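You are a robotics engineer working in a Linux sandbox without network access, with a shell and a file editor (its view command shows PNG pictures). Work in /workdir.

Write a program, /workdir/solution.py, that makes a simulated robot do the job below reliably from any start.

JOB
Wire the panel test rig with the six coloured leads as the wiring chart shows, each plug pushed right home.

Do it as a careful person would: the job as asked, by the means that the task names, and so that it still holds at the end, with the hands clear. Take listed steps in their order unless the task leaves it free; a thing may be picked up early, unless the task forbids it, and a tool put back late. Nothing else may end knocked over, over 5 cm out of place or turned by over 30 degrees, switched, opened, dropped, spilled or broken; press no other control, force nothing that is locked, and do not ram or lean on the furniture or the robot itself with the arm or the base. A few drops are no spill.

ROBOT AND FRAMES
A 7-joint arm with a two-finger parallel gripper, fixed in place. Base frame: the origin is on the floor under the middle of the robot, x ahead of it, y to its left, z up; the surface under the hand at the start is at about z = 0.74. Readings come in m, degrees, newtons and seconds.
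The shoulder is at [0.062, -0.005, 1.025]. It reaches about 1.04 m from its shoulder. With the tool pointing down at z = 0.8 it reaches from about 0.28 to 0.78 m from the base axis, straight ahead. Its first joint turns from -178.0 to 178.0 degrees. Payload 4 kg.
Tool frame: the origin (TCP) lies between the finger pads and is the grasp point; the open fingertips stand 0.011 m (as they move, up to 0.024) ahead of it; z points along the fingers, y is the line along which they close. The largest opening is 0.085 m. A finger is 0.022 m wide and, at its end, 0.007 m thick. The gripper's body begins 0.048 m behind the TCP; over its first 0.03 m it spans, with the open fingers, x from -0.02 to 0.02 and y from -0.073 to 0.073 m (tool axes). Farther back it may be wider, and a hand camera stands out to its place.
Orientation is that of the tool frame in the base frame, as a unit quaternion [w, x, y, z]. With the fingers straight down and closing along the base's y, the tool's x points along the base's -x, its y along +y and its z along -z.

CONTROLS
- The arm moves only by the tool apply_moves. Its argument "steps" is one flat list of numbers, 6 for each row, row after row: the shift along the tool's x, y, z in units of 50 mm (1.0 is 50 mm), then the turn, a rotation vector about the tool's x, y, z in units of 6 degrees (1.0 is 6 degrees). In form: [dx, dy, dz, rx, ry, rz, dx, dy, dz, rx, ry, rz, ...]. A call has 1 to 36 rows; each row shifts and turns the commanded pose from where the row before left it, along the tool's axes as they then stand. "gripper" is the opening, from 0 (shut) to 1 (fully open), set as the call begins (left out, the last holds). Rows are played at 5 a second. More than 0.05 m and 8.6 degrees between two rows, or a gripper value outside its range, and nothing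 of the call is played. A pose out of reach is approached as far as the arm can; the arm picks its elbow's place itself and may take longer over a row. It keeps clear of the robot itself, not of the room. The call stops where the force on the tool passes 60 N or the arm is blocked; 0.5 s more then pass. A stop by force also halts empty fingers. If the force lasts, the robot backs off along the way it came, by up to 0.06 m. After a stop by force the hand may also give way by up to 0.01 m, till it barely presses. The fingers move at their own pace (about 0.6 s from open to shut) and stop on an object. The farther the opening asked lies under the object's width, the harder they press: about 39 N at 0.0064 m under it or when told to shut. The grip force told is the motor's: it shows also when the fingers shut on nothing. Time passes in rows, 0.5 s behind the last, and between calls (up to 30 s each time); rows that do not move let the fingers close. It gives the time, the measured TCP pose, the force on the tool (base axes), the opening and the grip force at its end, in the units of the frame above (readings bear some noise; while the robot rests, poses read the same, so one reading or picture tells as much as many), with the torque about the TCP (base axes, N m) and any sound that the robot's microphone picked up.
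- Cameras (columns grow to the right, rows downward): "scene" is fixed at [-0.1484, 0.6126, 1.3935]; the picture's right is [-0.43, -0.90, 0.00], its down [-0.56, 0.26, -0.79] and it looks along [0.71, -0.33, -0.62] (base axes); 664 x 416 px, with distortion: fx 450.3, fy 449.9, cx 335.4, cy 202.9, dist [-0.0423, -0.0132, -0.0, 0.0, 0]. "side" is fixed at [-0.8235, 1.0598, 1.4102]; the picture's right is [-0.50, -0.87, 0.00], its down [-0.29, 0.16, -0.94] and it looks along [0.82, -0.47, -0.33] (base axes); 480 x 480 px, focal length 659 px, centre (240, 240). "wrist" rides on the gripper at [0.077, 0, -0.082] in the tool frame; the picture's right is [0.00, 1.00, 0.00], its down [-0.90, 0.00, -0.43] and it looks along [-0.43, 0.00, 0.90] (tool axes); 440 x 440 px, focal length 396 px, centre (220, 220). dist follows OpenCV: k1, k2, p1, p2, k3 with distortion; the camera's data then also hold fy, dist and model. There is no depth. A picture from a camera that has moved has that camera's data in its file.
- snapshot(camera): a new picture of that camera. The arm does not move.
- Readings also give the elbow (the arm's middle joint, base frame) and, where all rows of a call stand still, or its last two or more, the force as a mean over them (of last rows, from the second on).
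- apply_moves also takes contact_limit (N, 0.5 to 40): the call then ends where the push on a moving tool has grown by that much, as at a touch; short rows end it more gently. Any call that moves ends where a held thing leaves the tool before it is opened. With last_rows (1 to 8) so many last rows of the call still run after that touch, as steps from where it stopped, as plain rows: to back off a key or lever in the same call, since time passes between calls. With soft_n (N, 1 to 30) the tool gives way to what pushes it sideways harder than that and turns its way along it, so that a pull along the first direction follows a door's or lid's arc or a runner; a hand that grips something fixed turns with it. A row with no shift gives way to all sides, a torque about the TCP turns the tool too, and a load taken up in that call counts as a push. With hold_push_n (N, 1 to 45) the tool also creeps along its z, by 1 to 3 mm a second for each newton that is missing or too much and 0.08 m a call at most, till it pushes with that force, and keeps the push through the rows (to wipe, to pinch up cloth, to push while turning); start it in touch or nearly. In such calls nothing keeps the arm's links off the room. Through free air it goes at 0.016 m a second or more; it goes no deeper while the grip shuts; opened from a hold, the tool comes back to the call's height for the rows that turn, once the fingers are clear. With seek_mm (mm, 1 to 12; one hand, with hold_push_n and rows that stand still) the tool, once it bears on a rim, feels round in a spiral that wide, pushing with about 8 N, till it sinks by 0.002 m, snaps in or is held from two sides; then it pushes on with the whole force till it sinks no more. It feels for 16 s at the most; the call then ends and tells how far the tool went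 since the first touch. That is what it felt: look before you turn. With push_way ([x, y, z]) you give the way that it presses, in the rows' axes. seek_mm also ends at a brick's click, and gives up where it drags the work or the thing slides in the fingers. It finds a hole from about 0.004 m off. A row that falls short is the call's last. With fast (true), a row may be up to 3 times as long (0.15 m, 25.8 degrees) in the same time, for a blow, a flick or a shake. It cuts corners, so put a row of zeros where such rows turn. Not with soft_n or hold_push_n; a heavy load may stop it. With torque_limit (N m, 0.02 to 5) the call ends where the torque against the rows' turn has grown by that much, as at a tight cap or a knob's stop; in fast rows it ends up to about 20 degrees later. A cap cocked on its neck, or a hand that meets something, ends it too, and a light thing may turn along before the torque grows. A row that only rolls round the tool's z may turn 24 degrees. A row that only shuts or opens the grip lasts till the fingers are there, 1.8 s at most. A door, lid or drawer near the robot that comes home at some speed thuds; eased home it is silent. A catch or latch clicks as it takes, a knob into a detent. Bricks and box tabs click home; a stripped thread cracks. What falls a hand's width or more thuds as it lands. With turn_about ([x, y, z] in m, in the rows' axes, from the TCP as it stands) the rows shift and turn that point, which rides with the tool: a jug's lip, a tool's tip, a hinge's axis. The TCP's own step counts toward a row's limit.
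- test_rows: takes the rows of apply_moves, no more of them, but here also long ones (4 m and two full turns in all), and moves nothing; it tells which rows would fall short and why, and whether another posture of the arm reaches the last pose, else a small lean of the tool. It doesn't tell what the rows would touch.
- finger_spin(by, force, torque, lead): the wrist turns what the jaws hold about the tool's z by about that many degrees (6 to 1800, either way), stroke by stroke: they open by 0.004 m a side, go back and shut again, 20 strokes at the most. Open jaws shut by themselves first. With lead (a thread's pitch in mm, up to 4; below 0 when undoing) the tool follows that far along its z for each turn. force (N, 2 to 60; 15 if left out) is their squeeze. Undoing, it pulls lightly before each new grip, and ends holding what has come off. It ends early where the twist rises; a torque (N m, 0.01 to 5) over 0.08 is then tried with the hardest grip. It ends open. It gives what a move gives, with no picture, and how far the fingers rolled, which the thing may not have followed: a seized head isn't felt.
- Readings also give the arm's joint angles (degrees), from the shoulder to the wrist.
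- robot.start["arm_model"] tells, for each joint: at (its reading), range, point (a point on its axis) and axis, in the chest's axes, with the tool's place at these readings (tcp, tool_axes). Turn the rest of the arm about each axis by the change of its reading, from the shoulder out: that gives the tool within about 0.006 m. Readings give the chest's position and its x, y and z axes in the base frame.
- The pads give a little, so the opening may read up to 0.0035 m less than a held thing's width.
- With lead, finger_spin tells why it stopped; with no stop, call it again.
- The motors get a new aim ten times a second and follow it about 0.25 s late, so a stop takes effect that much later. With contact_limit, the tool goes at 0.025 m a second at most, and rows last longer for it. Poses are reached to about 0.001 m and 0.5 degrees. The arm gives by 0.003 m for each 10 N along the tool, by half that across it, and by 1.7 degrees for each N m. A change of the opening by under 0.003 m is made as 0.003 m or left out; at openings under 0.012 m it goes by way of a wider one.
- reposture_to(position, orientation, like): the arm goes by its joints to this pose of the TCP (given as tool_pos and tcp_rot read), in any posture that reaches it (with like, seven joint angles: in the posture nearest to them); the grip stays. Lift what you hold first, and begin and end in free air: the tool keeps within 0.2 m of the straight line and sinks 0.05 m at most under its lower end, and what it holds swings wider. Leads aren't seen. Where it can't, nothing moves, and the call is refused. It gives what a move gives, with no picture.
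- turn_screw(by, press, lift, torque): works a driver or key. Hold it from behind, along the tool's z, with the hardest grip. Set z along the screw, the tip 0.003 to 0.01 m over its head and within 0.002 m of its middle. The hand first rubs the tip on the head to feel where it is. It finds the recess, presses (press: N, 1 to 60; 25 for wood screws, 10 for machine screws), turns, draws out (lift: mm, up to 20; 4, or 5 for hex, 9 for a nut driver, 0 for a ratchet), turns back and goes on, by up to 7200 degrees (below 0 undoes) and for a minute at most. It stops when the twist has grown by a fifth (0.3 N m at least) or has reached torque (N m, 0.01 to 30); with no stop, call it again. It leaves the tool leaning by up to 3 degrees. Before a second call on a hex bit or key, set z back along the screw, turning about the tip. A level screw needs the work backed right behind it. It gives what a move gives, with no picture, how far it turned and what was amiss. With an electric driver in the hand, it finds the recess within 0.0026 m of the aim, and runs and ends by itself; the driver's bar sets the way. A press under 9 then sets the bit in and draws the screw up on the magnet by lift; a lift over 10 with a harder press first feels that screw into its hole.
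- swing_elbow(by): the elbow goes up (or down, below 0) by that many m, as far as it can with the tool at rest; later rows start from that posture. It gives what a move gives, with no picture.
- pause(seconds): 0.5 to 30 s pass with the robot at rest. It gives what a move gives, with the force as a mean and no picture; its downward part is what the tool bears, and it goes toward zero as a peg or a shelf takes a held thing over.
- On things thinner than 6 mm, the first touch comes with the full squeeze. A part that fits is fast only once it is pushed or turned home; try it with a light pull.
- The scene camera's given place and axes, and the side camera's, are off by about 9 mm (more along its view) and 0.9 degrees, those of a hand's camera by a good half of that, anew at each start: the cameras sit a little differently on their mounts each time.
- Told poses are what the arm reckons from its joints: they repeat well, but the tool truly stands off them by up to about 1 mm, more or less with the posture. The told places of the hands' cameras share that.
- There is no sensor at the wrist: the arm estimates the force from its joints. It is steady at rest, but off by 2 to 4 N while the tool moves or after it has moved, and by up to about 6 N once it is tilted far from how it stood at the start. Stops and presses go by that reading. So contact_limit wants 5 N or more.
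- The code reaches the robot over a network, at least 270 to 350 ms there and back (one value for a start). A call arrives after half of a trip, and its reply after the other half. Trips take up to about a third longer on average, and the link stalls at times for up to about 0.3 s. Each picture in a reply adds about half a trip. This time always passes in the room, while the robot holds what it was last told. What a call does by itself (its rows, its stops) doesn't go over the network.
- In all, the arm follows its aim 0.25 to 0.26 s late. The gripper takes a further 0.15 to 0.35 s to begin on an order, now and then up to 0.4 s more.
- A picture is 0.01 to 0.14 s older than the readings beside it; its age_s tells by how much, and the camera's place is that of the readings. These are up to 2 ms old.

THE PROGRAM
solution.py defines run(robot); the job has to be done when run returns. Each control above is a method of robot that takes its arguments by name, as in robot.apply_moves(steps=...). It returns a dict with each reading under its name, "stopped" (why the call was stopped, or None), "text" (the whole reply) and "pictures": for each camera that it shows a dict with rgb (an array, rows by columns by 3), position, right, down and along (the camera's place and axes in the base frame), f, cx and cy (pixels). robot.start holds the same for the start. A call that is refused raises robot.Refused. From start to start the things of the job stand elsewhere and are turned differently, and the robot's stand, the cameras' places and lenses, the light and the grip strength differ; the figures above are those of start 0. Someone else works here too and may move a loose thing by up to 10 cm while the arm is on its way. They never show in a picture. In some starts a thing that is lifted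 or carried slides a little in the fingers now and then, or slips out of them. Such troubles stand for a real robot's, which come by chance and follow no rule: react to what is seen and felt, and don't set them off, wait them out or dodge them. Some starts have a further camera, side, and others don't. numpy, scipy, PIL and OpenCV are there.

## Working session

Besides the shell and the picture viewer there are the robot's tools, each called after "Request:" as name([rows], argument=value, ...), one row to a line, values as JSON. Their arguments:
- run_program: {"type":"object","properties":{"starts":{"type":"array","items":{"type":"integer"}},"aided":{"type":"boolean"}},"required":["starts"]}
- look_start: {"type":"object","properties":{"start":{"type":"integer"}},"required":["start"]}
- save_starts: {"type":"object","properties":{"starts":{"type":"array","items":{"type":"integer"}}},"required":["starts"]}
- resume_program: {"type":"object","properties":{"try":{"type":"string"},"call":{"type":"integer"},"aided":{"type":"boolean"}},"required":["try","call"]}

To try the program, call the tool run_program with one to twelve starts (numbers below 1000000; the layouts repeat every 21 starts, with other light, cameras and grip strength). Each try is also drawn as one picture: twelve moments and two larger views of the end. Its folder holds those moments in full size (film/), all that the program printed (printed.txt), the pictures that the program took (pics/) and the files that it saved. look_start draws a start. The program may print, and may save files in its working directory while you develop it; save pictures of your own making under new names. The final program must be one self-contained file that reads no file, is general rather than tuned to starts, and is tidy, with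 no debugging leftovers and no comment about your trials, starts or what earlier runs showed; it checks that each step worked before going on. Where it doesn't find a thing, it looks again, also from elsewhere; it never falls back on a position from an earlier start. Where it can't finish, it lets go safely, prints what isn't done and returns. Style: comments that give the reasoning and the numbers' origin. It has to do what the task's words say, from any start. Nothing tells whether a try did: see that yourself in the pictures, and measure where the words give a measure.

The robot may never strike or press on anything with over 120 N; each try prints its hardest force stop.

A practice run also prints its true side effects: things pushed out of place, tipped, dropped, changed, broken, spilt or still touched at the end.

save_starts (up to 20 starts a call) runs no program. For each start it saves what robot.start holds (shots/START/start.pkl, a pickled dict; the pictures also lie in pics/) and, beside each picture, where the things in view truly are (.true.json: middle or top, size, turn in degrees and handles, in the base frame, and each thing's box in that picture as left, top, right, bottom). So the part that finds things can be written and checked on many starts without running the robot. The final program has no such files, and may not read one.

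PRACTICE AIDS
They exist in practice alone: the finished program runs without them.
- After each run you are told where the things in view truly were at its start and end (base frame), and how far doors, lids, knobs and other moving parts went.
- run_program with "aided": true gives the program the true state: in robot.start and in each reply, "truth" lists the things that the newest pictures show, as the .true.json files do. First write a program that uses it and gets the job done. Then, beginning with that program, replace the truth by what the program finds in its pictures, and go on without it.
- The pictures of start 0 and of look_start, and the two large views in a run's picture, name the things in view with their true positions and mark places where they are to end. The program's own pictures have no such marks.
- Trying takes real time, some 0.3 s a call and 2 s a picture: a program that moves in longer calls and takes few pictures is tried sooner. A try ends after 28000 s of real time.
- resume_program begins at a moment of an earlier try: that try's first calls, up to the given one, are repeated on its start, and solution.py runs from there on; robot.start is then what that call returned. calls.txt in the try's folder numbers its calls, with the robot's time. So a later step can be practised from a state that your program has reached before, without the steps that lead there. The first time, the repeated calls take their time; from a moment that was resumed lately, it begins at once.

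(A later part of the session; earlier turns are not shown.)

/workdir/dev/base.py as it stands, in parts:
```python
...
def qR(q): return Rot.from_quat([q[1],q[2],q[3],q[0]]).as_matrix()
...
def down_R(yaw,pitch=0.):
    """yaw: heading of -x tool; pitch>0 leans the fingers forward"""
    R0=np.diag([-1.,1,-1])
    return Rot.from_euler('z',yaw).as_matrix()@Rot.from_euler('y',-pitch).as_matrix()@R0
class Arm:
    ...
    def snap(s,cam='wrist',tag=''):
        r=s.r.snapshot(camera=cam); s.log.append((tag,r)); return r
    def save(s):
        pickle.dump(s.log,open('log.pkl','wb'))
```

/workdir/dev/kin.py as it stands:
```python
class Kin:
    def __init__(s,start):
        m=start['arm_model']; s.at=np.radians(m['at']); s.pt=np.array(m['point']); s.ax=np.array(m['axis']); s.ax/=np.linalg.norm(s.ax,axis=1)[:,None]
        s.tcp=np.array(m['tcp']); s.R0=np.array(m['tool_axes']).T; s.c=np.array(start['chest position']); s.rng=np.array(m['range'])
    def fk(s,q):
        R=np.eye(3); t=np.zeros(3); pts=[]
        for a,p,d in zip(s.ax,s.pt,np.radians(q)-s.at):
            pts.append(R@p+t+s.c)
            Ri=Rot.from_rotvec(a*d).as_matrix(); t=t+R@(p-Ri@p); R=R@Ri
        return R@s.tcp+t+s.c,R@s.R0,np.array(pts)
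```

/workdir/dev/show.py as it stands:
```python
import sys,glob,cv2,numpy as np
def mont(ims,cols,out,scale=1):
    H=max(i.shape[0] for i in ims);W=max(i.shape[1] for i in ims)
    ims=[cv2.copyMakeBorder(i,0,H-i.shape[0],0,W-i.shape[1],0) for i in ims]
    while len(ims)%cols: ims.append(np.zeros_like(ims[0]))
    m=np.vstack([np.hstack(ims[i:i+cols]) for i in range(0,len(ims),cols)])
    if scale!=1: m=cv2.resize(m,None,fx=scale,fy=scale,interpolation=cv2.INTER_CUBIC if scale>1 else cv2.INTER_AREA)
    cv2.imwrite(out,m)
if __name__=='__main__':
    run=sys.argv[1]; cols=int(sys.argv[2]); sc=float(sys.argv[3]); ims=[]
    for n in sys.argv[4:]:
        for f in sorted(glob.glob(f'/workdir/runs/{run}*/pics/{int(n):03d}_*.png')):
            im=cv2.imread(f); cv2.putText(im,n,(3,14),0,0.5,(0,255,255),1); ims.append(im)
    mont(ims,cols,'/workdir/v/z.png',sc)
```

Request:
run_program(starts=[0])

```text
start 0: the program ran to its end; ended at 72 s after 48 calls; force stops 0; side effects: none; picture: runs/005_start0/film.png
truly, at the start (base frame, m): red test lead middle [0.391, 0.349, 0.743]; red plug middle [0.429, 0.47, 0.746], turned -32.0 degrees; red plug middle [0.485, 0.435, 0.746], turned -32.0 degrees; black test lead middle [0.24, 0.423, 0.743]; black plug middle [0.281, 0.543, 0.746], turned -34.0 degrees; black plug middle [0.336, 0.506, 0.746], turned -34.0 degrees; blue test lead middle [0.454, 0.27, 0.743]; blue plug middle [0.503, 0.387, 0.746], turned -38.0 degrees; blue plug middle [0.555, 0.347, 0.746], turned -38.0 degrees; yellow test lead middle [0.624, 0.112, 0.743]; yellow plug middle [0.649, 0.236, 0.746], turned -27.0 degrees; yellow plug middle [0.708, 0.206, 0.746], turned -27.0 degrees; white test lead middle [0.692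, -0.049, 0.743]; white plug middle [0.691, 0.078, 0.746], turned -15.0 degrees; white plug middle [0.755, 0.062, 0.746], turned -15.0 degrees; green test lead middle [0.439, 0.182, 0.744]
truly, at the end (base frame, m): red test lead middle [0.406, 0.368, 0.752]; red plug middle [0.489, 0.475, 0.782], turned -45.0 degrees; red plug middle [0.485, 0.434, 0.746], turned -30.0 degrees; black test lead middle [0.24, 0.423, 0.743]; black plug middle [0.281, 0.543, 0.746], turned -34.0 degrees; black plug middle [0.336, 0.506, 0.746], turned -34.0 degrees; blue test lead middle [0.454, 0.27, 0.743]; blue plug middle [0.503, 0.387, 0.746], turned -38.0 degrees; blue plug middle [0.555, 0.347, 0.746], turned -38.0 degrees; yellow test lead middle [0.624, 0.112, 0.743]; yellow plug middle [0.649, 0.236, 0.746], turned -27.0 degrees; yellow plug middle [0.708, 0.206, 0.746], turned -27.0 degrees; white test lead middle [0.692, -0.049, 0.743]; white plug middle [0.691, 0.078, 0.746], turned -15.0 degrees; white plug middle [0.755, 0.062, 0.746], turned -15.0 degrees; green test lead middle [0.439, 0.182, 0.744]
07] None [] t 57.2 real 1.4 F [-3.0, -2.2, 1.5] w 0.012 38.9
      ['mean force: [-2.99, -2.23, 1.53]', 'ft_torque: [0.15, -0.12, 0.22]', "joints allow a turn about the tool's z of: [160.0, -220.0]"]
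   Fn -3.6769552621700474
go [0.4834 0.4667 0.8028] err mm [-4.3 -3.  -0.6] rot [-0.45  0.52 -0.08] None [] t 58.8 real 1.2 F [-3.7, -3.5, 2.5] w 0.012 39.1
      ['mean force: [-3.9, -3.28, 2.4]', 'ft_torque: [0.19, -0.08, 0.15]', "joints allow a turn about the tool's z of: [160.0, -220.0]"]
   Fn -5.091168824543142
go [0.4848 0.4681 0.8028] err mm [-5.4 -3.7 -0.8] rot [-0.48  0.63 -0.18] None [] t 60.4 real 1.2 F [-5.5, -5.3, 3.1] w 0.012 38.6
      ['mean force: [-5.36, -5.42, 3.1]', 'ft_torque: [0.11, -0.12, 0.11]', "joints allow a turn about the tool's z of: [160.0, -220.0]"]
   Fn -7.636753236814713
go [0.4862 0.4695 0.8028] err mm [-6.3 -4.7 -0.8] rot [-0.68  0.79 -0.08] None [] t 62.1 real 1.7 F [-7.6, -7.6, 3.7] w 0.012 38.4
      ['mean force: [-7.45, -7.42, 3.8]', 'ft_torque: [0.14, -0.13, 0.12]', "joints allow a turn about the tool's z of: [160.0, -220.0]"]
   Fn -10.748023074035522
go [0.4876 0.4709 0.8028] err mm [-7.3 -5.9 -0.8] rot [-0.84  0.86 -0.13] None [] t 63.7 real 1.2 F [-9.5, -10.5, 5.3] w 0.012 38.7
      ['mean force: [-9.54, -10.48, 5.33]', 'ft_torque: [0.07, -0.02, 0.11]', "joints allow a turn about the tool's z of: [160.0, -220.0]"]
   Fn -14.14213562373095
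go [0.4891 0.4724 0.8028] err mm [-8.5 -7.2 -0.8] rot [-1.04  1.01  0.02] None [] t 65.3 real 1.2 F [-11.4, -11.9, 6.3] w 0.012 38.4
      ['mean force: [-11.35, -11.77, 6.2]', 'ft_torque: [0.08, 0.05, 0.06]', "joints allow a turn about the tool's z of: [160.0, -220.0]"]
   Fn -16.475588001646557
go [0.4905 0.4738 0.8028] err mm [-9.7 -8.3 -0.9] rot [-1.07  1.14 -0.13] None [] t 67.0 real 1.3 F [-13.4, -14.0, 7.6] w 0.012 38.5
      ['mean force: [-13.35, -14.14, 7.7]', 'ft_torque: [0.02, 0.07, 0.11]', "joints allow a turn about the tool's z of: [160.0, -220.0]"]
   Fn -19.374725804511403
go [0.4883 0.4716 0.8028] err mm [-3.2 -2.1 -1.4] rot [-0.47  0.27 -0.11] None [] t 69.3 real 1.3 F [0.0, -0.1, 0.6] w 0.0216 0.1
      ['mean force: [-0.06, -0.34, 0.34]', 'ft_torque: [0.17, 0.04, 0.04]', "joints allow a turn about the tool's z of: [160.0, -220.0]"]
go [0.4834 0.4667 0.8603] err mm [-2.3 -1.7 -1.1] rot [-0.47  0.27 -0.11] None [] t 71.0 real 0.6 F [0.5, 0.0, -1.5] w 0.0216 0.0
      ['ft_torque: [0.1, 0.11, 0.02]', "joints allow a turn about the tool's z of: [160.0, -220.0]"]
```

```bash
cd /workdir; grep -v Fn runs/005_start0/printed.txt | sed -e 's/"joints allow.*//' -e 's/None \[\] //' | head -52 | cut -c1-170; python3 - <<'E'
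import pickle,sys; sys.path.insert(0,'dev')
from show import *
log=pickle.load(open('runs/005_start0/log.pkl','rb'))
ims=[r['pictures']['wrist']['rgb'][140:,70:370,::-1] for t,r in log if 'wrist' in r['pictures']]
mont(ims[1:],4,'v/z.png',1.2)
E
```

```text
go [0.5792 0.2716 0.7893] err mm [-2.7 -1.1 -1.3] rot [-0.3   0.46 -0.07] t 16.1 real 1.7 F [-0.8, -0.1, 0.3] w 0.0112 0.0
      ['mean force: [0.13, 0.04, -0.43]', 'ft_torque: [-0.01, -0.07, -0.06]', 
go [0.5792 0.2716 0.7713] err mm [-2.4 -1.6 -1.2] rot [-0.3   0.46 -0.07] t 17.7 real 0.6 F [0.0, -0.1, -1.0] w 0.0112 0.1
      ['mean force: [0.17, -0.08, -1.29]', 'ft_torque: [0.1, 0.03, 0.15]', 
go [0.5792 0.2716 0.7683] err mm [-2.3 -1.6 -1.1] rot [-0.3   0.46 -0.07] t 19.4 real 0.6 F [0.6, -0.3, -0.7] w 0.0112 0.0
      ['mean force: [0.63, -0.27, -0.72]', 'ft_torque: [0.11, 0.06, 0.15]', 
go [0.5792 0.2716 0.7673] err mm [-2.1 -1.5 -0.3] rot [-0.36  0.31 -0.09] t 21.0 real 1.2 F [1.3, -0.1, 0.7] w 0.0112 0.3
      ['mean force: [0.94, -0.07, 0.62]', 'ft_torque: [0.13, 0.08, 0.14]', 
go [0.5792 0.2716 0.7663] err mm [-2.1 -1.5  0.7] rot [-0.36  0.31 -0.09] t 22.6 real 0.6 F [0.6, -0.4, 3.3] w 0.0112 0.0
      ['mean force: [0.48, -0.36, 3.27]', 'ft_torque: [0.08, 0.1, 0.15]', 
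go [0.5792 0.2716 0.7653] err mm [-2.1 -1.5  1.7] rot [-0.36  0.31 -0.09] t 24.2 real 0.6 F [0.7, 0.5, 4.4] w 0.0112 0.6
      ['mean force: [0.66, 0.34, 4.46]', 'ft_torque: [0.08, 0.08, 0.12]', 
go [0.5792 0.2716 0.7643] err mm [-2.2 -1.5  2.7] rot [-0.36  0.31 -0.09] t 25.9 real 0.6 F [0.3, 0.3, 6.2] w 0.0112 0.4
      ['mean force: [0.17, 0.09, 6.04]', 'ft_torque: [0.05, 0.11, 0.11]', 
go [0.5792 0.2716 0.7633] err mm [-2.2 -1.5  3.7] rot [-0.36  0.31 -0.09] t 27.5 real 1.2 F [-0.2, -0.4, 7.6] w 0.0112 0.1
      ['mean force: [-0.37, -0.26, 7.68]', 'ft_torque: [0.09, 0.12, 0.12]', 
go [0.5792 0.2716 0.7623] err mm [-2.2 -1.5  4.7] rot [-0.36  0.31 -0.09] t 29.1 real 0.6 F [-0.9, -0.7, 9.4] w 0.0112 0.5
      ['mean force: [-0.87, -0.62, 9.32]', 'ft_torque: [0.06, 0.13, 0.13]', 
go [0.5792 0.2716 0.8193] err mm [-2.8 -1.9 -1.8] rot [-0.36  0.31 -0.09] t 30.9 real 0.6 F [0.1, 0.1, -1.4] w 0.0252 0.1
      ['ft_torque: [-0.04, 0.05, -0.11]', 
go [0.4236 0.4614 0.8193] err mm [-1.9 -1.4 -1. ] rot [-0.55  0.27 -0.28] t 32.9 real 0.8 F [0.1, -0.8, -2.5] w 0.0252 0.2
      ['ft_torque: [0.29, -0.07, -0.06]', 
go [0.4236 0.4614 0.7843] err mm [-2.3 -1.7 -1.3] rot [-0.34  0.37 -0.2 ] t 34.4 real 0.5 F [1.1, -0.5, -0.7] w 0.0252 0.0
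      ['ft_torque: [0.14, 0.08, 0.18]', 
go [0.4236 0.4614 0.7673] err mm [-2.8 -1.8 -0.7] rot [-0.34  0.37 -0.2 ] t 36.1 real 0.8 F [-0.4, -0.5, -0.6] w 0.0252 0.4
      ['ft_torque: [0.16, -0.04, 0.09]', 
go [0.4236 0.4614 0.7673] err mm [-3.  -1.6 -0.3] rot [-0.35  0.36 -0.1 ] t 39.1 real 1.6 F [-1.0, 0.4, 0.3] w 0.012 39.3
      ['mean force: [-0.77, -0.11, -0.17]', 'ft_torque: [0.23, -0.08, 0.11]', 
go [0.4236 0.4614 0.8093] err mm [-2.6 -1.7 -1.8] rot [-0.34  0.37 -0.2 ] t 40.6 real 0.9 F [-0.5, -0.7, -1.7] w 0.012 38.9
      ['ft_torque: [0.25, -0.16, -0.04]', 
go [0.4622 0.4455 0.8028] err mm [-2.7 -1.9 -1.3] rot [-0.27  0.57  0.3 ] t 42.3 real 1.1 F [-0.5, 0.9, -0.3] w 0.012 38.3
      ['ft_torque: [-0.11, -0.04, 0.07]', 
go [0.4721 0.4554 0.8028] err mm [-3.5 -2.2 -1.7] rot [-0.43  0.52 -0.19] t 44.3 real 0.9 F [1.4, -0.2, -2.1] w 0.012 38.9
      ['ft_torque: [0.15, 0.03, 0.07]', 
go [0.4735 0.4568 0.8028] err mm [-2.6 -1.7 -1.3] rot [-0.33  0.57 -0.17] t 46.4 real 1.2 F [-0.1, 0.2, -0.6] w 0.012 38.6
      ['mean force: [-0.09, 0.09, -0.66]', 'ft_torque: [0.0, -0.14, 0.06]', 
go [0.4749 0.4582 0.8028] err mm [-2.2 -1.8 -1.2] rot [-0.33  0.57 -0.17] t 48.0 real 1.3 F [-0.5, 0.2, -1.0] w 0.012 39.0
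      ['mean force: [-0.45, 0.47, -0.92]', 'ft_torque: [0.02, -0.09, 0.04]', 
go [0.4763 0.4596 0.8028] err mm [-2.5 -1.8 -1.2] rot [-0.33  0.57 -0.17] t 49.7 real 1.4 F [-0.1, -0.7, -0.8] w 0.012 39.3
      ['mean force: [-0.14, -0.43, -0.86]', 'ft_torque: [0.19, -0.03, -0.04]', 
go [0.4777 0.461  0.8028] err mm [-3.  -1.6 -0.5] rot [-0.34  0.56 -0.07] t 51.8 real 1.3 F [-2.2, -1.0, 0.6] w 0.012 38.8
      ['mean force: [-1.72, -1.04, 0.36]', 'ft_torque: [0.17, -0.08, 0.0]', 
go [0.4792 0.4625 0.8028] err mm [-4.  -2.5 -0.7] rot [-0.3   0.46 -0.07] t 53.4 real 1.2 F [-3.4, -2.2, 1.8] w 0.012 39.2
      ['mean force: [-3.42, -2.07, 1.72]', 'ft_torque: [0.12, -0.08, -0.03]', 
go [0.4806 0.4639 0.8028] err mm [-4.6 -3.2 -0.7] rot [-0.45  0.52 -0.08] t 55.1 real 1.2 F [-4.9, -3.7, 2.3] w 0.012 38.6
      ['mean force: [-5.03, -3.62, 2.19]', 'ft_torque: [0.07, -0.14, -0.08]', 
go [0.482  0.4653 0.8028] err mm [-3.3 -2.1 -0.6] rot [-0.34  0.56 -0.07] t 57.2 real 1.4 F [-3.0, -2.2, 1.5] w 0.012 38.9
      ['mean force: [-2.99, -2.23, 1.53]', 'ft_torque: [0.15, -0.12, 0.22]', 
go [0.4834 0.4667 0.8028] err mm [-4.3 -3.  -0.6] rot [-0.45  0.52 -0.08] t 58.8 real 1.2 F [-3.7, -3.5, 2.5] w 0.012 39.1
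      ['mean force: [-3.9, -3.28, 2.4]', 'ft_torque: [0.19, -0.08, 0.15]', 
go [0.4848 0.4681 0.8028] err mm [-5.4 -3.7 -0.8] rot [-0.48  0.63 -0.18] t 60.4 real 1.2 F [-5.5, -5.3, 3.1] w 0.012 38.6
      ['mean force: [-5.36, -5.42, 3.1]', 'ft_torque: [0.11, -0.12, 0.11]', 
```

View /workdir/v/z.png

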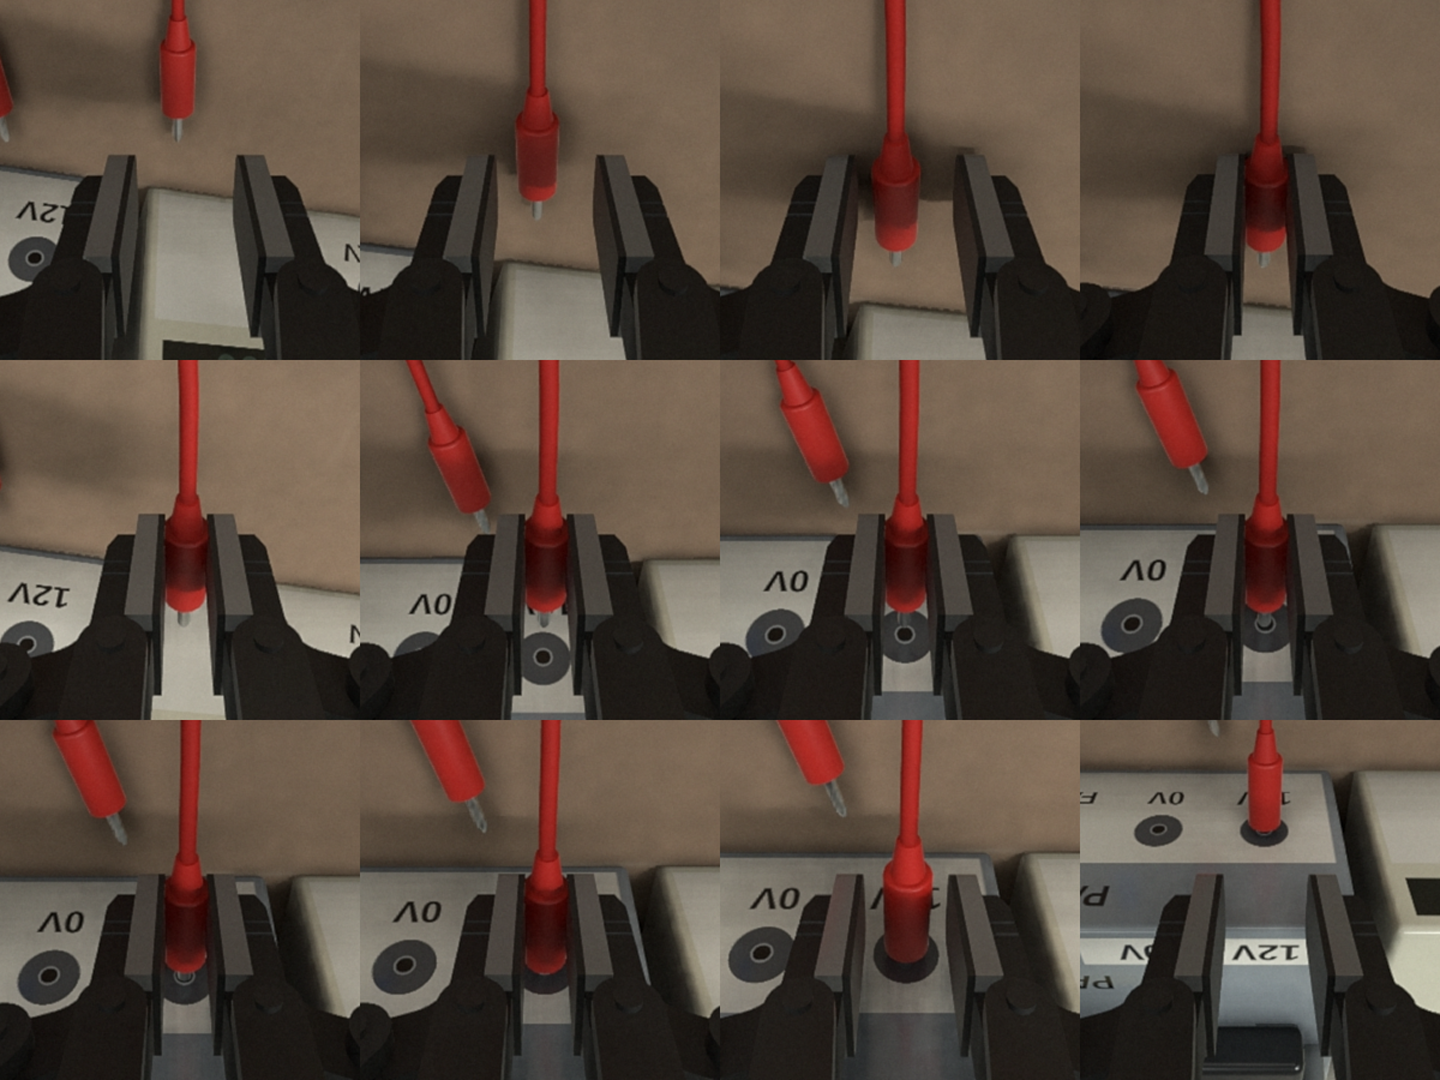

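```bash
cd /workdir; sed -n 20,30p runs/005_start0/calls.txt; cat > dev/ex4.py <<'E'
def run(robot):
    A=Arm(robot)
    yaw=np.radians(45); n=np.array([np.cos(yaw),np.sin(yaw),0]); u=np.array([np.sin(yaw),-np.cos(yaw),0]); Z=np.array([0,0,1.])
    B=np.array([n,u,Z]); S=np.array([0.5012, 0.4845, 0.781]); R=down_R(yaw,np.radians(15))
    def rep(tag,r):
        A.last=r; Rm=qR(r['tcp_rot']); g=np.array(r['tool_pos'])+Rm[:,2]*0.02
        ex=[l for l in r['text'].split('\n') if l.split(':')[0] not in ('time_s','tool_pos','tcp_rot','ft_force','width','finger_force','joint angles','elbow','chest position','chest axes','mean force','ft_torque',"joints allow a turn about the tool's z of")]
        print(tag,'t',r['time_s'],'g',np.round(B@(g-S)*1e3,1),'rot',np.round(B@np.degrees(Rot.from_matrix(Rm@R.T).as_rotvec()),2),'F',np.round(B@r['ft_force'],1),'T',np.round(B@r['ft_torque'],2),r['stopped'],ex); return r
    def shift(d,still=3,rows=1,**k):
        v=R.T@(B.T@np.array(d))*1e-3/0.05/rows
        return rep(f'{d} {k}',robot.apply_moves(steps=[*map(float,v),0.,0.,0.]*rows+[0.]*6*still,**k))
    way=[float(x) for x in R.T@n]
    shift((0,0,0))
    shift((26,0,0),rows=4)
    for i in range(7): shift((3,0,0))
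    A.snap()
    shift((-20,0,0),rows=2)
    for i in range(7): shift((-5,0,0))
    A.snap()
    shift((14,0,0),contact_limit=5,still=0)
    shift((0,0,0),still=10,hold_push_n=25,push_way=way)
    shift((0,0,0),still=10,hold_push_n=35,push_way=way)
    A.snap()
    shift((0,0,0),still=10,hold_push_n=35,push_way=way,soft_n=3)
    A.snap()
    shift((0,0,0),still=6,hold_push_n=3,push_way=way)
    shift((0,0,0),gripper=0.25)
    shift((0,0,60),rows=2); A.snap()
    A.save()
E
cat dev/base.py dev/kin.py dev/ex4.py > solution.py
```

```text
20 39.4 s snapshot
21 40.6 s apply_moves
22 40.9 s snapshot
23 42.3 s apply_moves
24 42.6 s snapshot
25 43.1 s snapshot
26 44.3 s apply_moves
27 44.6 s snapshot
28 46.4 s apply_moves
29 48.0 s apply_moves
30 49.7 s apply_moves
```

Request:
resume_program(try="005_start0", call=26)

```text
start 0: the program ran to its end; ended at 92 s after 29 calls; force stops 0; side effects: none; picture: runs/006_start0/film.png
truly, at the start (base frame, m): red test lead middle [0.391, 0.349, 0.743]; red plug middle [0.429, 0.47, 0.746], turned -32.0 degrees; red plug middle [0.485, 0.435, 0.746], turned -32.0 degrees; black test lead middle [0.24, 0.423, 0.743]; black plug middle [0.281, 0.543, 0.746], turned -34.0 degrees; black plug middle [0.336, 0.506, 0.746], turned -34.0 degrees; blue test lead middle [0.454, 0.27, 0.743]; blue plug middle [0.503, 0.387, 0.746], turned -38.0 degrees; blue plug middle [0.555, 0.347, 0.746], turned -38.0 degrees; yellow test lead middle [0.624, 0.112, 0.743]; yellow plug middle [0.649, 0.236, 0.746], turned -27.0 degrees; yellow plug middle [0.708, 0.206, 0.746], turned -27.0 degrees; white test lead middle [0.692, -0.049, 0.743]; white plug middle [0.691, 0.078, 0.746], turned -15.0 degrees; white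 plug middle [0.755, 0.062, 0.746], turned -15.0 degrees; green test lead middle [0.439, 0.182, 0.744]
truly, at the end (base frame, m): red test lead middle [0.404, 0.374, 0.752]; red plug middle [0.492, 0.478, 0.782], turned -45.0 degrees; red plug middle [0.486, 0.434, 0.746], turned -29.0 degrees; black test lead middle [0.24, 0.423, 0.743]; black plug middle [0.281, 0.543, 0.746], turned -34.0 degrees; black plug middle [0.336, 0.506, 0.746], turned -34.0 degrees; blue test lead middle [0.454, 0.27, 0.743]; blue plug middle [0.503, 0.387, 0.746], turned -38.0 degrees; blue plug middle [0.555, 0.347, 0.746], turned -38.0 degrees; yellow test lead middle [0.624, 0.112, 0.743]; yellow plug middle [0.649, 0.236, 0.746], turned -27.0 degrees; yellow plug middle [0.708, 0.206, 0.746], turned -27.0 degrees; white test lead middle [0.692, -0.049, 0.743]; white plug middle [0.691, 0.078, 0.746], turned -15.0 degrees; white plug middle [0.755, 0.062, 0.746], turned -15.0 degrees; green test lead middle [0.439, 0.182, 0.744]
[-0.19 -3.15  0.01] F [-31.7   0.9  10.6] T [ 0.02 -0.33 -0.03] None []
(3, 0, 0) {} t 57.9 g [-16.9  -0.7   1.1] rot [-0.36 -3.34 -0.01] F [-32.2   0.6  11.4] T [ 0.04 -0.33  0.03] None []
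(3, 0, 0) {} t 59.6 g [-16.7  -0.6   1.1] rot [-0.62 -3.94  0.06] F [-32.7  -0.1  13.4] T [ 0.16 -0.33  0.03] None []
(-20, 0, 0) {} t 61.9 g [-16.8  -1.    0.2] rot [ 0.15 -1.52 -0.11] F [-8.5  1.   2.1] T [ 0.25 -0.27  0.13] None []
(-5, 0, 0) {} t 63.5 g [-16.9  -1.1   0.1] rot [ 0.08 -1.04 -0.08] F [ 1.2  1.1 -3.2] T [ 0.24 -0.23  0.11] None []
(-5, 0, 0) {} t 65.2 g [-17.   -1.    0.1] rot [ 0.17 -0.39 -0.07] F [11.3  0.3 -6.9] T [ 0.22 -0.13  0.13] None []
(-5, 0, 0) {} t 66.8 g [-25.1  -0.7   0.5] rot [ 0.13 -0.53 -0.18] F [ 4. -0. -4.] T [ 0.29 -0.15  0.07] None []
(-5, 0, 0) {} t 68.4 g [-32.1  -1.    1.3] rot [ 0.13 -0.53 -0.18] F [ 0.2  0.2 -0.5] T [ 0.28  0.04 -0.02] None ['heard: pop']
(-5, 0, 0) {} t 70.0 g [-36.9  -0.5   0.7] rot [ 0.13 -0.53 -0.18] F [-0.4  0.2 -0.1] T [0.29 0.09 0.07] None []
(-5, 0, 0) {} t 71.7 g [-41.7  -0.6   1.3] rot [ 0.13 -0.53 -0.18] F [-0.4  0.4 -1. ] T [ 0.23  0.06 -0.05] None []
(-5, 0, 0) {} t 73.3 g [-47.2  -0.6   1. ] rot [ 0.13 -0.53 -0.18] F [ 0.1 -0.6  0.1] T [0.18 0.06 0.03] None []
(14, 0, 0) {'contact_limit': 5} t 75.2 g [-33.1  -0.4   0.8] rot [ 0.06 -0.68 -0.19] F [ 1.  -1.4 -0.1] T [-0.18  0.    0.01] None []
(0, 0, 0) {'hold_push_n': 25, 'push_way': [-0.9659258262890682, -1.9967346175427393e-16, 0.25881904510252074]} t 78.2 g [-16.7  -1.    2.2] rot [-0.08 -1.86 -0.14] F [-24.    0.7  10.1] T [-0.21 -0.04  0.05] None ['heard: snap']
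(0, 0, 0) {'hold_push_n': 35, 'push_way': [-0.9659258262890682, -1.9967346175427393e-16, 0.25881904510252074]} t 81.2 g [-16.1  -0.7   1.5] rot [-0.45 -3.49  0.23] F [-32.2  -2.9  13.9] T [-0.22 -0.4   0.07] None []
(0, 0, 0) {'hold_push_n': 35, 'push_way': [-0.9659258262890682, -1.9967346175427393e-16, 0.25881904510252074], 'soft_n': 3} t 84.8 g [-15.5  -0.7   2.2] rot [-1.02 -5.73  0.18] F [-30.9  -3.9   4.7] T [-0.22 -0.47  0.03] None []
(0, 0, 0) {'hold_push_n': 3, 'push_way': [-0.9659258262890682, -1.9967346175427393e-16, 0.25881904510252074]} t 87.5 g [-15.7  -0.9   1.4] rot [-0.1  -2.11 -0.15] F [ -2.5   1.1 -10.3] T [-0.04 -0.62  0.02] None []
(0, 0, 0) {'gripper': 0.25} t 89.9 g [-15.7  -0.8   1.5] rot [-0.15 -2.27 -0.2 ] F [0.8 0.1 0.2] T [ 0.04 -0.07  0.1 ] None []
(0, 0, 60) {} t 91.8 g [-9.  -3.4 71.2] rot [ 0.11 -0.53 -0.07] F [-0.4  0.5 -1.8] T [0.15 0.16 0.12] None []
```

```bash
cd /workdir; head -10 runs/006_start0/printed.txt; python3 - <<'E'
import pickle,sys; sys.path.insert(0,'dev')
from show import *
log=pickle.load(open('runs/006_start0/log.pkl','rb'))
ims=[r['pictures']['wrist']['rgb'][200:400,160:280,::-1] for t,r in log if 'wrist' in r['pictures']]
ims[-1]=log[-1][1]['pictures']['wrist']['rgb'][100:300,160:280,::-1]
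mont(ims,5,'v/z.png',2.2)
E
```

```text
(0, 0, 0) {} t 45.9 g [-39.8  -0.7   1.3] rot [ 0.13 -0.53 -0.18] F [ 1.3  1.1 -1.5] T [ 0.18 -0.    0.05] None []
(26, 0, 0) {} t 48.2 g [-22.5  -1.    1.7] rot [ 0.05 -1.56 -0.13] F [-19.    0.9   6. ] T [ 0.02  0.02 -0.02] None []
(3, 0, 0) {} t 49.8 g [-18.4  -0.9   1.4] rot [ 0.05 -1.56 -0.13] F [-18.7   1.6   5.5] T [0.01 0.03 0.03] None ['heard: snap']
(3, 0, 0) {} t 51.4 g [-18.3  -0.8   1.4] rot [-0.03 -1.97 -0.14] F [-21.9   1.3   7.1] T [-0.04 -0.12  0.01] None []
(3, 0, 0) {} t 53.0 g [-18.   -0.8   1.3] rot [-0.02 -2.33 -0.03] F [-26.9   1.7   8.3] T [-0.06 -0.21 -0.12] None []
(3, 0, 0) {} t 54.7 g [-17.2  -0.8   0.9] rot [-0.04 -2.58 -0.03] F [-30.5   1.8   9.3] T [-0.04 -0.46 -0.03] None []
(3, 0, 0) {} t 56.3 g [-16.9  -0.9   0.9] rot [-0.19 -3.15  0.01] F [-31.7   0.9  10.6] T [ 0.02 -0.33 -0.03] None []
(3, 0, 0) {} t 57.9 g [-16.9  -0.7   1.1] rot [-0.36 -3.34 -0.01] F [-32.2   0.6  11.4] T [ 0.04 -0.33  0.03] None []
(3, 0, 0) {} t 59.6 g [-16.7  -0.6   1.1] rot [-0.62 -3.94  0.06] F [-32.7  -0.1  13.4] T [ 0.16 -0.33  0.03] None []
(-20, 0, 0) {} t 61.9 g [-16.8  -1.    0.2] rot [ 0.15 -1.52 -0.11] F [-8.5  1.   2.1] T [ 0.25 -0.27  0.13] None []
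```

View /workdir/v/z.png

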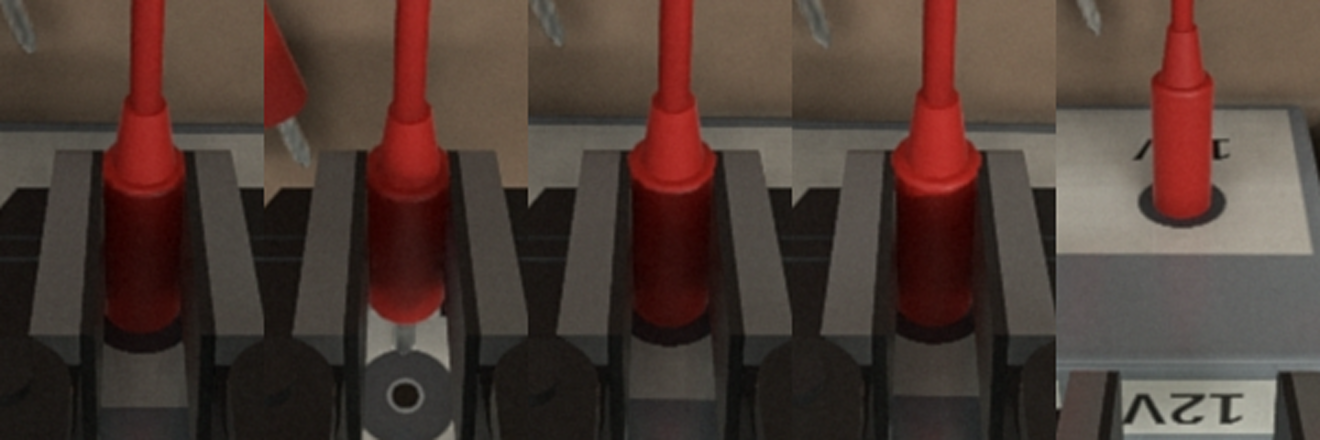

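```bash
cd /workdir; python3 - <<'E'
s=open('dev/ex4.py').read()
s=s[:s.index("    shift((0,0,0))\n")]+'''
    def to(g):
        for i in range(2):
            r=A.last; Rm=qR(r['tcp_rot']); cur=B@(np.array(r['tool_pos'])+Rm[:,2]*0.02-S)*1e3
            d=np.array(g)-cur
            v=R.T@(B.T@d)*1e-3/0.05
            A.last=robot.apply_moves(steps=[*map(float,v),0.,0.,0.])
    for du,dz in ((0,0),(1.5,0),(2.5,0),(3.5,0),(-1.5,0),(-2.5,0),(-3.5,0),(0,1.5),(0,2.5),(0,3.5),(0,-1.5),(0,-2.5),(0,-3.5),(0,-4.5)):
        to((-39,-0.7+du,1.3+dz)); rep(f'-- {du} {dz}',A.last)
        r=shift((0,0,0),still=8,hold_push_n=9,push_way=way)
        A.snap()
        v=R.T@(-n)*0.024/0.05; A.last=robot.apply_moves(steps=[*map(float,v),0.,0.,0.])
    to((-39,-0.7+3.5,1.3+2)); rep('seek',A.last)
    shift((0,0,0),still=8,hold_push_n=26,push_way=way,seek_mm=5); A.snap()
    A.save()
'''
s=s.replace("f'{d} {k}'","f'{d}'")
open('dev/ex5.py','w').write(s)
E
cat dev/base.py dev/kin.py dev/ex5.py > solution.py
```

```text
(no output)
```

Request:
resume_program(try="005_start0", call=26)

```text
start 0: the program ran to its end; ended at 141 s after 74 calls; force stops 0; side effects: rig red lead a is still touched; picture: runs/007_start0/film.png
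truly, at the start (base frame, m): red test lead middle [0.391, 0.349, 0.743]; red plug middle [0.429, 0.47, 0.746], turned -32.0 degrees; red plug middle [0.485, 0.435, 0.746], turned -32.0 degrees; black test lead middle [0.24, 0.423, 0.743]; black plug middle [0.281, 0.543, 0.746], turned -34.0 degrees; black plug middle [0.336, 0.506, 0.746], turned -34.0 degrees; blue test lead middle [0.454, 0.27, 0.743]; blue plug middle [0.503, 0.387, 0.746], turned -38.0 degrees; blue plug middle [0.555, 0.347, 0.746], turned -38.0 degrees; yellow test lead middle [0.624, 0.112, 0.743]; yellow plug middle [0.649, 0.236, 0.746], turned -27.0 degrees; yellow plug middle [0.708, 0.206, 0.746], turned -27.0 degrees; white test lead middle [0.692, -0.049, 0.743]; white plug middle [0.691, 0.078, 0.746], turned -15.0 degrees; white plug middle [0.755, 0.062, 0.746], turned -15.0 degrees; green test lead middle [0.439, 0.182, 0.744]
truly, at the end (base frame, m): red test lead middle [0.405, 0.372, 0.752]; red plug middle [0.493, 0.478, 0.782], turned -45.0 degrees; red plug middle [0.486, 0.434, 0.746], turned -30.0 degrees; black test lead middle [0.24, 0.423, 0.743]; black plug middle [0.281, 0.543, 0.746], turned -34.0 degrees; black plug middle [0.336, 0.506, 0.746], turned -34.0 degrees; blue test lead middle [0.454, 0.27, 0.743]; blue plug middle [0.503, 0.387, 0.746], turned -38.0 degrees; blue plug middle [0.555, 0.347, 0.746], turned -38.0 degrees; yellow test lead middle [0.624, 0.112, 0.743]; yellow plug middle [0.649, 0.236, 0.746], turned -27.0 degrees; yellow plug middle [0.708, 0.206, 0.746], turned -27.0 degrees; white test lead middle [0.692, -0.049, 0.743]; white plug middle [0.691, 0.078, 0.746], turned -15.0 degrees; white plug middle [0.755, 0.062, 0.746], turned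 -15.0 degrees; green test lead middle [0.439, 0.182, 0.744]
.4  -3.5   1.3] rot [-0.01 -0.57  0.06] F [-0.2 -1.1  0. ] T [-0.08  0.06 -0.04] None []
(0, 0, 0) t 80.0 g [-25.   -1.    1.6] rot [-0.14 -0.78 -0.26] F [-6.2  1.2  3. ] T [-0.35 -0.06 -0.17] None []
-- -3.5 0 t 83.8 g [-38.2  -3.1   1.6] rot [ 0.03 -0.43  0.17] F [-0.6 -1.1  0.3] T [-0.12  0.09  0.  ] None []
(0, 0, 0) t 86.4 g [-35.7  -3.8   1.6] rot [-0.09 -0.72  0.16] F [-9.3 -0.4  4.2] T [-0.16  0.06 -0.05] None []
-- 0 1.5 t 90.0 g [-39.3  -0.5   2.8] rot [-0.01 -0.32  0.17] F [-0.2  0.9 -0.5] T [0.13 0.08 0.06] None []
(0, 0, 0) t 92.6 g [-25.   -0.8   2. ] rot [-0.09 -0.72  0.16] F [-5.4 -0.5 -1.8] T [-0.18  0.14  0.  ] None []
-- 0 2.5 t 96.2 g [-38.4  -0.2   3.7] rot [-0.03 -0.58  0.17] F [-0.3 -0.1 -1.9] T [0.06 0.13 0.  ] None []
(0, 0, 0) t 98.8 g [-26.6  -1.1   2.4] rot [ 0.   -0.95  0.13] F [-4.3  0.6 -0.8] T [-0.01  0.17  0.04] None []
-- 0 3.5 t 102.4 g [-38.6   0.1   5.2] rot [-0.01 -0.57  0.06] F [-1.1  1.3 -0.2] T [0.19 0.09 0.05] None []
(0, 0, 0) t 105.0 g [-35.6   0.3   4.5] rot [-0.1  -0.99  0.11] F [-8.6  1.6  1.2] T [0.04 0.01 0.09] None []
-- 0 -1.5 t 108.6 g [-39.8  -0.5   0.1] rot [-0.03 -0.58  0.17] F [ 0.8  1.  -0.6] T [ 0.16  0.04 -0.03] None []
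(0, 0, 0) t 111.2 g [-35.5  -0.5  -1.1] rot [-0.12 -1.24  0.11] F [-9.4  0.5  1.8] T [-0.06 -0.11  0.05] None []
-- 0 -2.5 t 114.8 g [-38.5  -0.4  -1.1] rot [ 0.14 -0.65  0.04] F [0.3 0.7 0.1] T [ 0.14 -0.01  0.08] None []
(0, 0, 0) t 117.4 g [-35.5  -0.2  -2. ] rot [ 0.04 -1.3   0.02] F [-9.3  1.1  2.8] T [ 0.03 -0.08 -0.07] None []
-- 0 -3.5 t 121.1 g [-39.5  -0.8  -1.8] rot [ 0.2  -0.48  0.09] F [-0.8 -0.8 -0.2] T [-0.16  0.18 -0.03] None []
(0, 0, 0) t 123.7 g [-35.6  -0.6  -2.7] rot [ 0.21 -1.11  0.05] F [-8.7  0.6  1.1] T [0.08 0.17 0.04] None []
-- 0 -4.5 t 127.3 g [-38.4  -0.2  -2.8] rot [ 0.39 -0.65  0.11] F [-2.3  0.7 -0.5] T [0.06 0.37 0.08] None []
(0, 0, 0) t 130.0 g [-35.5  -0.2  -3.3] rot [-0.1  -0.99  0.11] F [-9.1  0.6  1.9] T [0.01 0.24 0.02] None []
seek t 133.5 g [-38.4   2.6   3.7] rot [-0.06 -0.47  0.05] F [ 0.1 -1.1 -1.4] T [-0.18  0.06 -0.08] None []
(0, 0, 0) t 140.2 g [-17.6  -0.8   2.7] rot [ 0.45 -7.74  0.18] F [-3.4 -0.3  0.4] T [ 0.    0.2  -0.04] stopped in row 9: it sank and bears again, or is held from two sides; the commanded pose is now the measured one ['the tool went since the first touch: [0.0118, 0.0167, -0.0008]', 'heard: snap', 'stopped in row 9: it sank and bears again, or is held from two sides; the commanded pose is now the measured one']
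```

```bash
cd /workdir; head -14 runs/007_start0/printed.txt
```

```text
-- 0 0 t 46.4 g [-38.8  -1.4   1.3] rot [ 0.13 -0.53 -0.18] F [ 1.1  2.1 -1.5] T [ 0.31 -0.01  0.11] None []
(0, 0, 0) t 49.0 g [-25.1  -1.1   2.2] rot [ 0.05 -0.94 -0.23] F [-6.4  0.9  0.4] T [-0.07  0.2   0.01] None []
-- 1.5 0 t 52.6 g [-38.4   0.6   1.7] rot [ 0.31 -0.33 -0.26] F [-0.2 -0.5 -1.1] T [-0.03  0.1   0.02] None []
(0, 0, 0) t 55.2 g [-24.6  -0.9   2. ] rot [ 0.44 -0.77  0.08] F [-6.4 -1.3  1. ] T [-0.05  0.02  0.03] None []
-- 2.5 0 t 58.8 g [-38.    0.5   1.8] rot [-0.12 -0.61  0.05] F [ 0.2  0.1 -0.5] T [0.06 0.03 0.  ] None []
(0, 0, 0) t 61.4 g [-24.5  -0.8   2.1] rot [-0.02 -0.94  0.27] F [-8.2 -1.8  0.3] T [-0.01  0.16  0.03] None []
-- 3.5 0 t 65.0 g [-38.2   2.7   1.5] rot [-0.12 -0.61  0.05] F [ 0.7 -0.3 -2.4] T [-0.05  0.06 -0.05] None []
(0, 0, 0) t 67.6 g [-35.8   2.7   1.5] rot [-0.16 -1.14  0.1 ] F [-9.4 -1.6  1.9] T [-0.29 -0.02 -0.13] None []
-- -1.5 0 t 71.2 g [-38.4  -1.7   2.2] rot [-0.01 -0.57  0.06] F [ 0.7 -0.3 -0.1] T [-0.08 -0.11 -0.05] None []
(0, 0, 0) t 73.8 g [-24.4  -1.    2. ] rot [-0.19 -1.03 -0.01] F [-8.4  0.5  2.7] T [-0.09  0.05 -0.02] None []
-- -2.5 0 t 77.4 g [-39.4  -3.5   1.3] rot [-0.01 -0.57  0.06] F [-0.2 -1.1  0. ] T [-0.08  0.06 -0.04] None []
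(0, 0, 0) t 80.0 g [-25.   -1.    1.6] rot [-0.14 -0.78 -0.26] F [-6.2  1.2  3. ] T [-0.35 -0.06 -0.17] None []
-- -3.5 0 t 83.8 g [-38.2  -3.1   1.6] rot [ 0.03 -0.43  0.17] F [-0.6 -1.1  0.3] T [-0.12  0.09  0.  ] None []
(0, 0, 0) t 86.4 g [-35.7  -3.8   1.6] rot [-0.09 -0.72  0.16] F [-9.3 -0.4  4.2] T [-0.16  0.06 -0.05] None []
```

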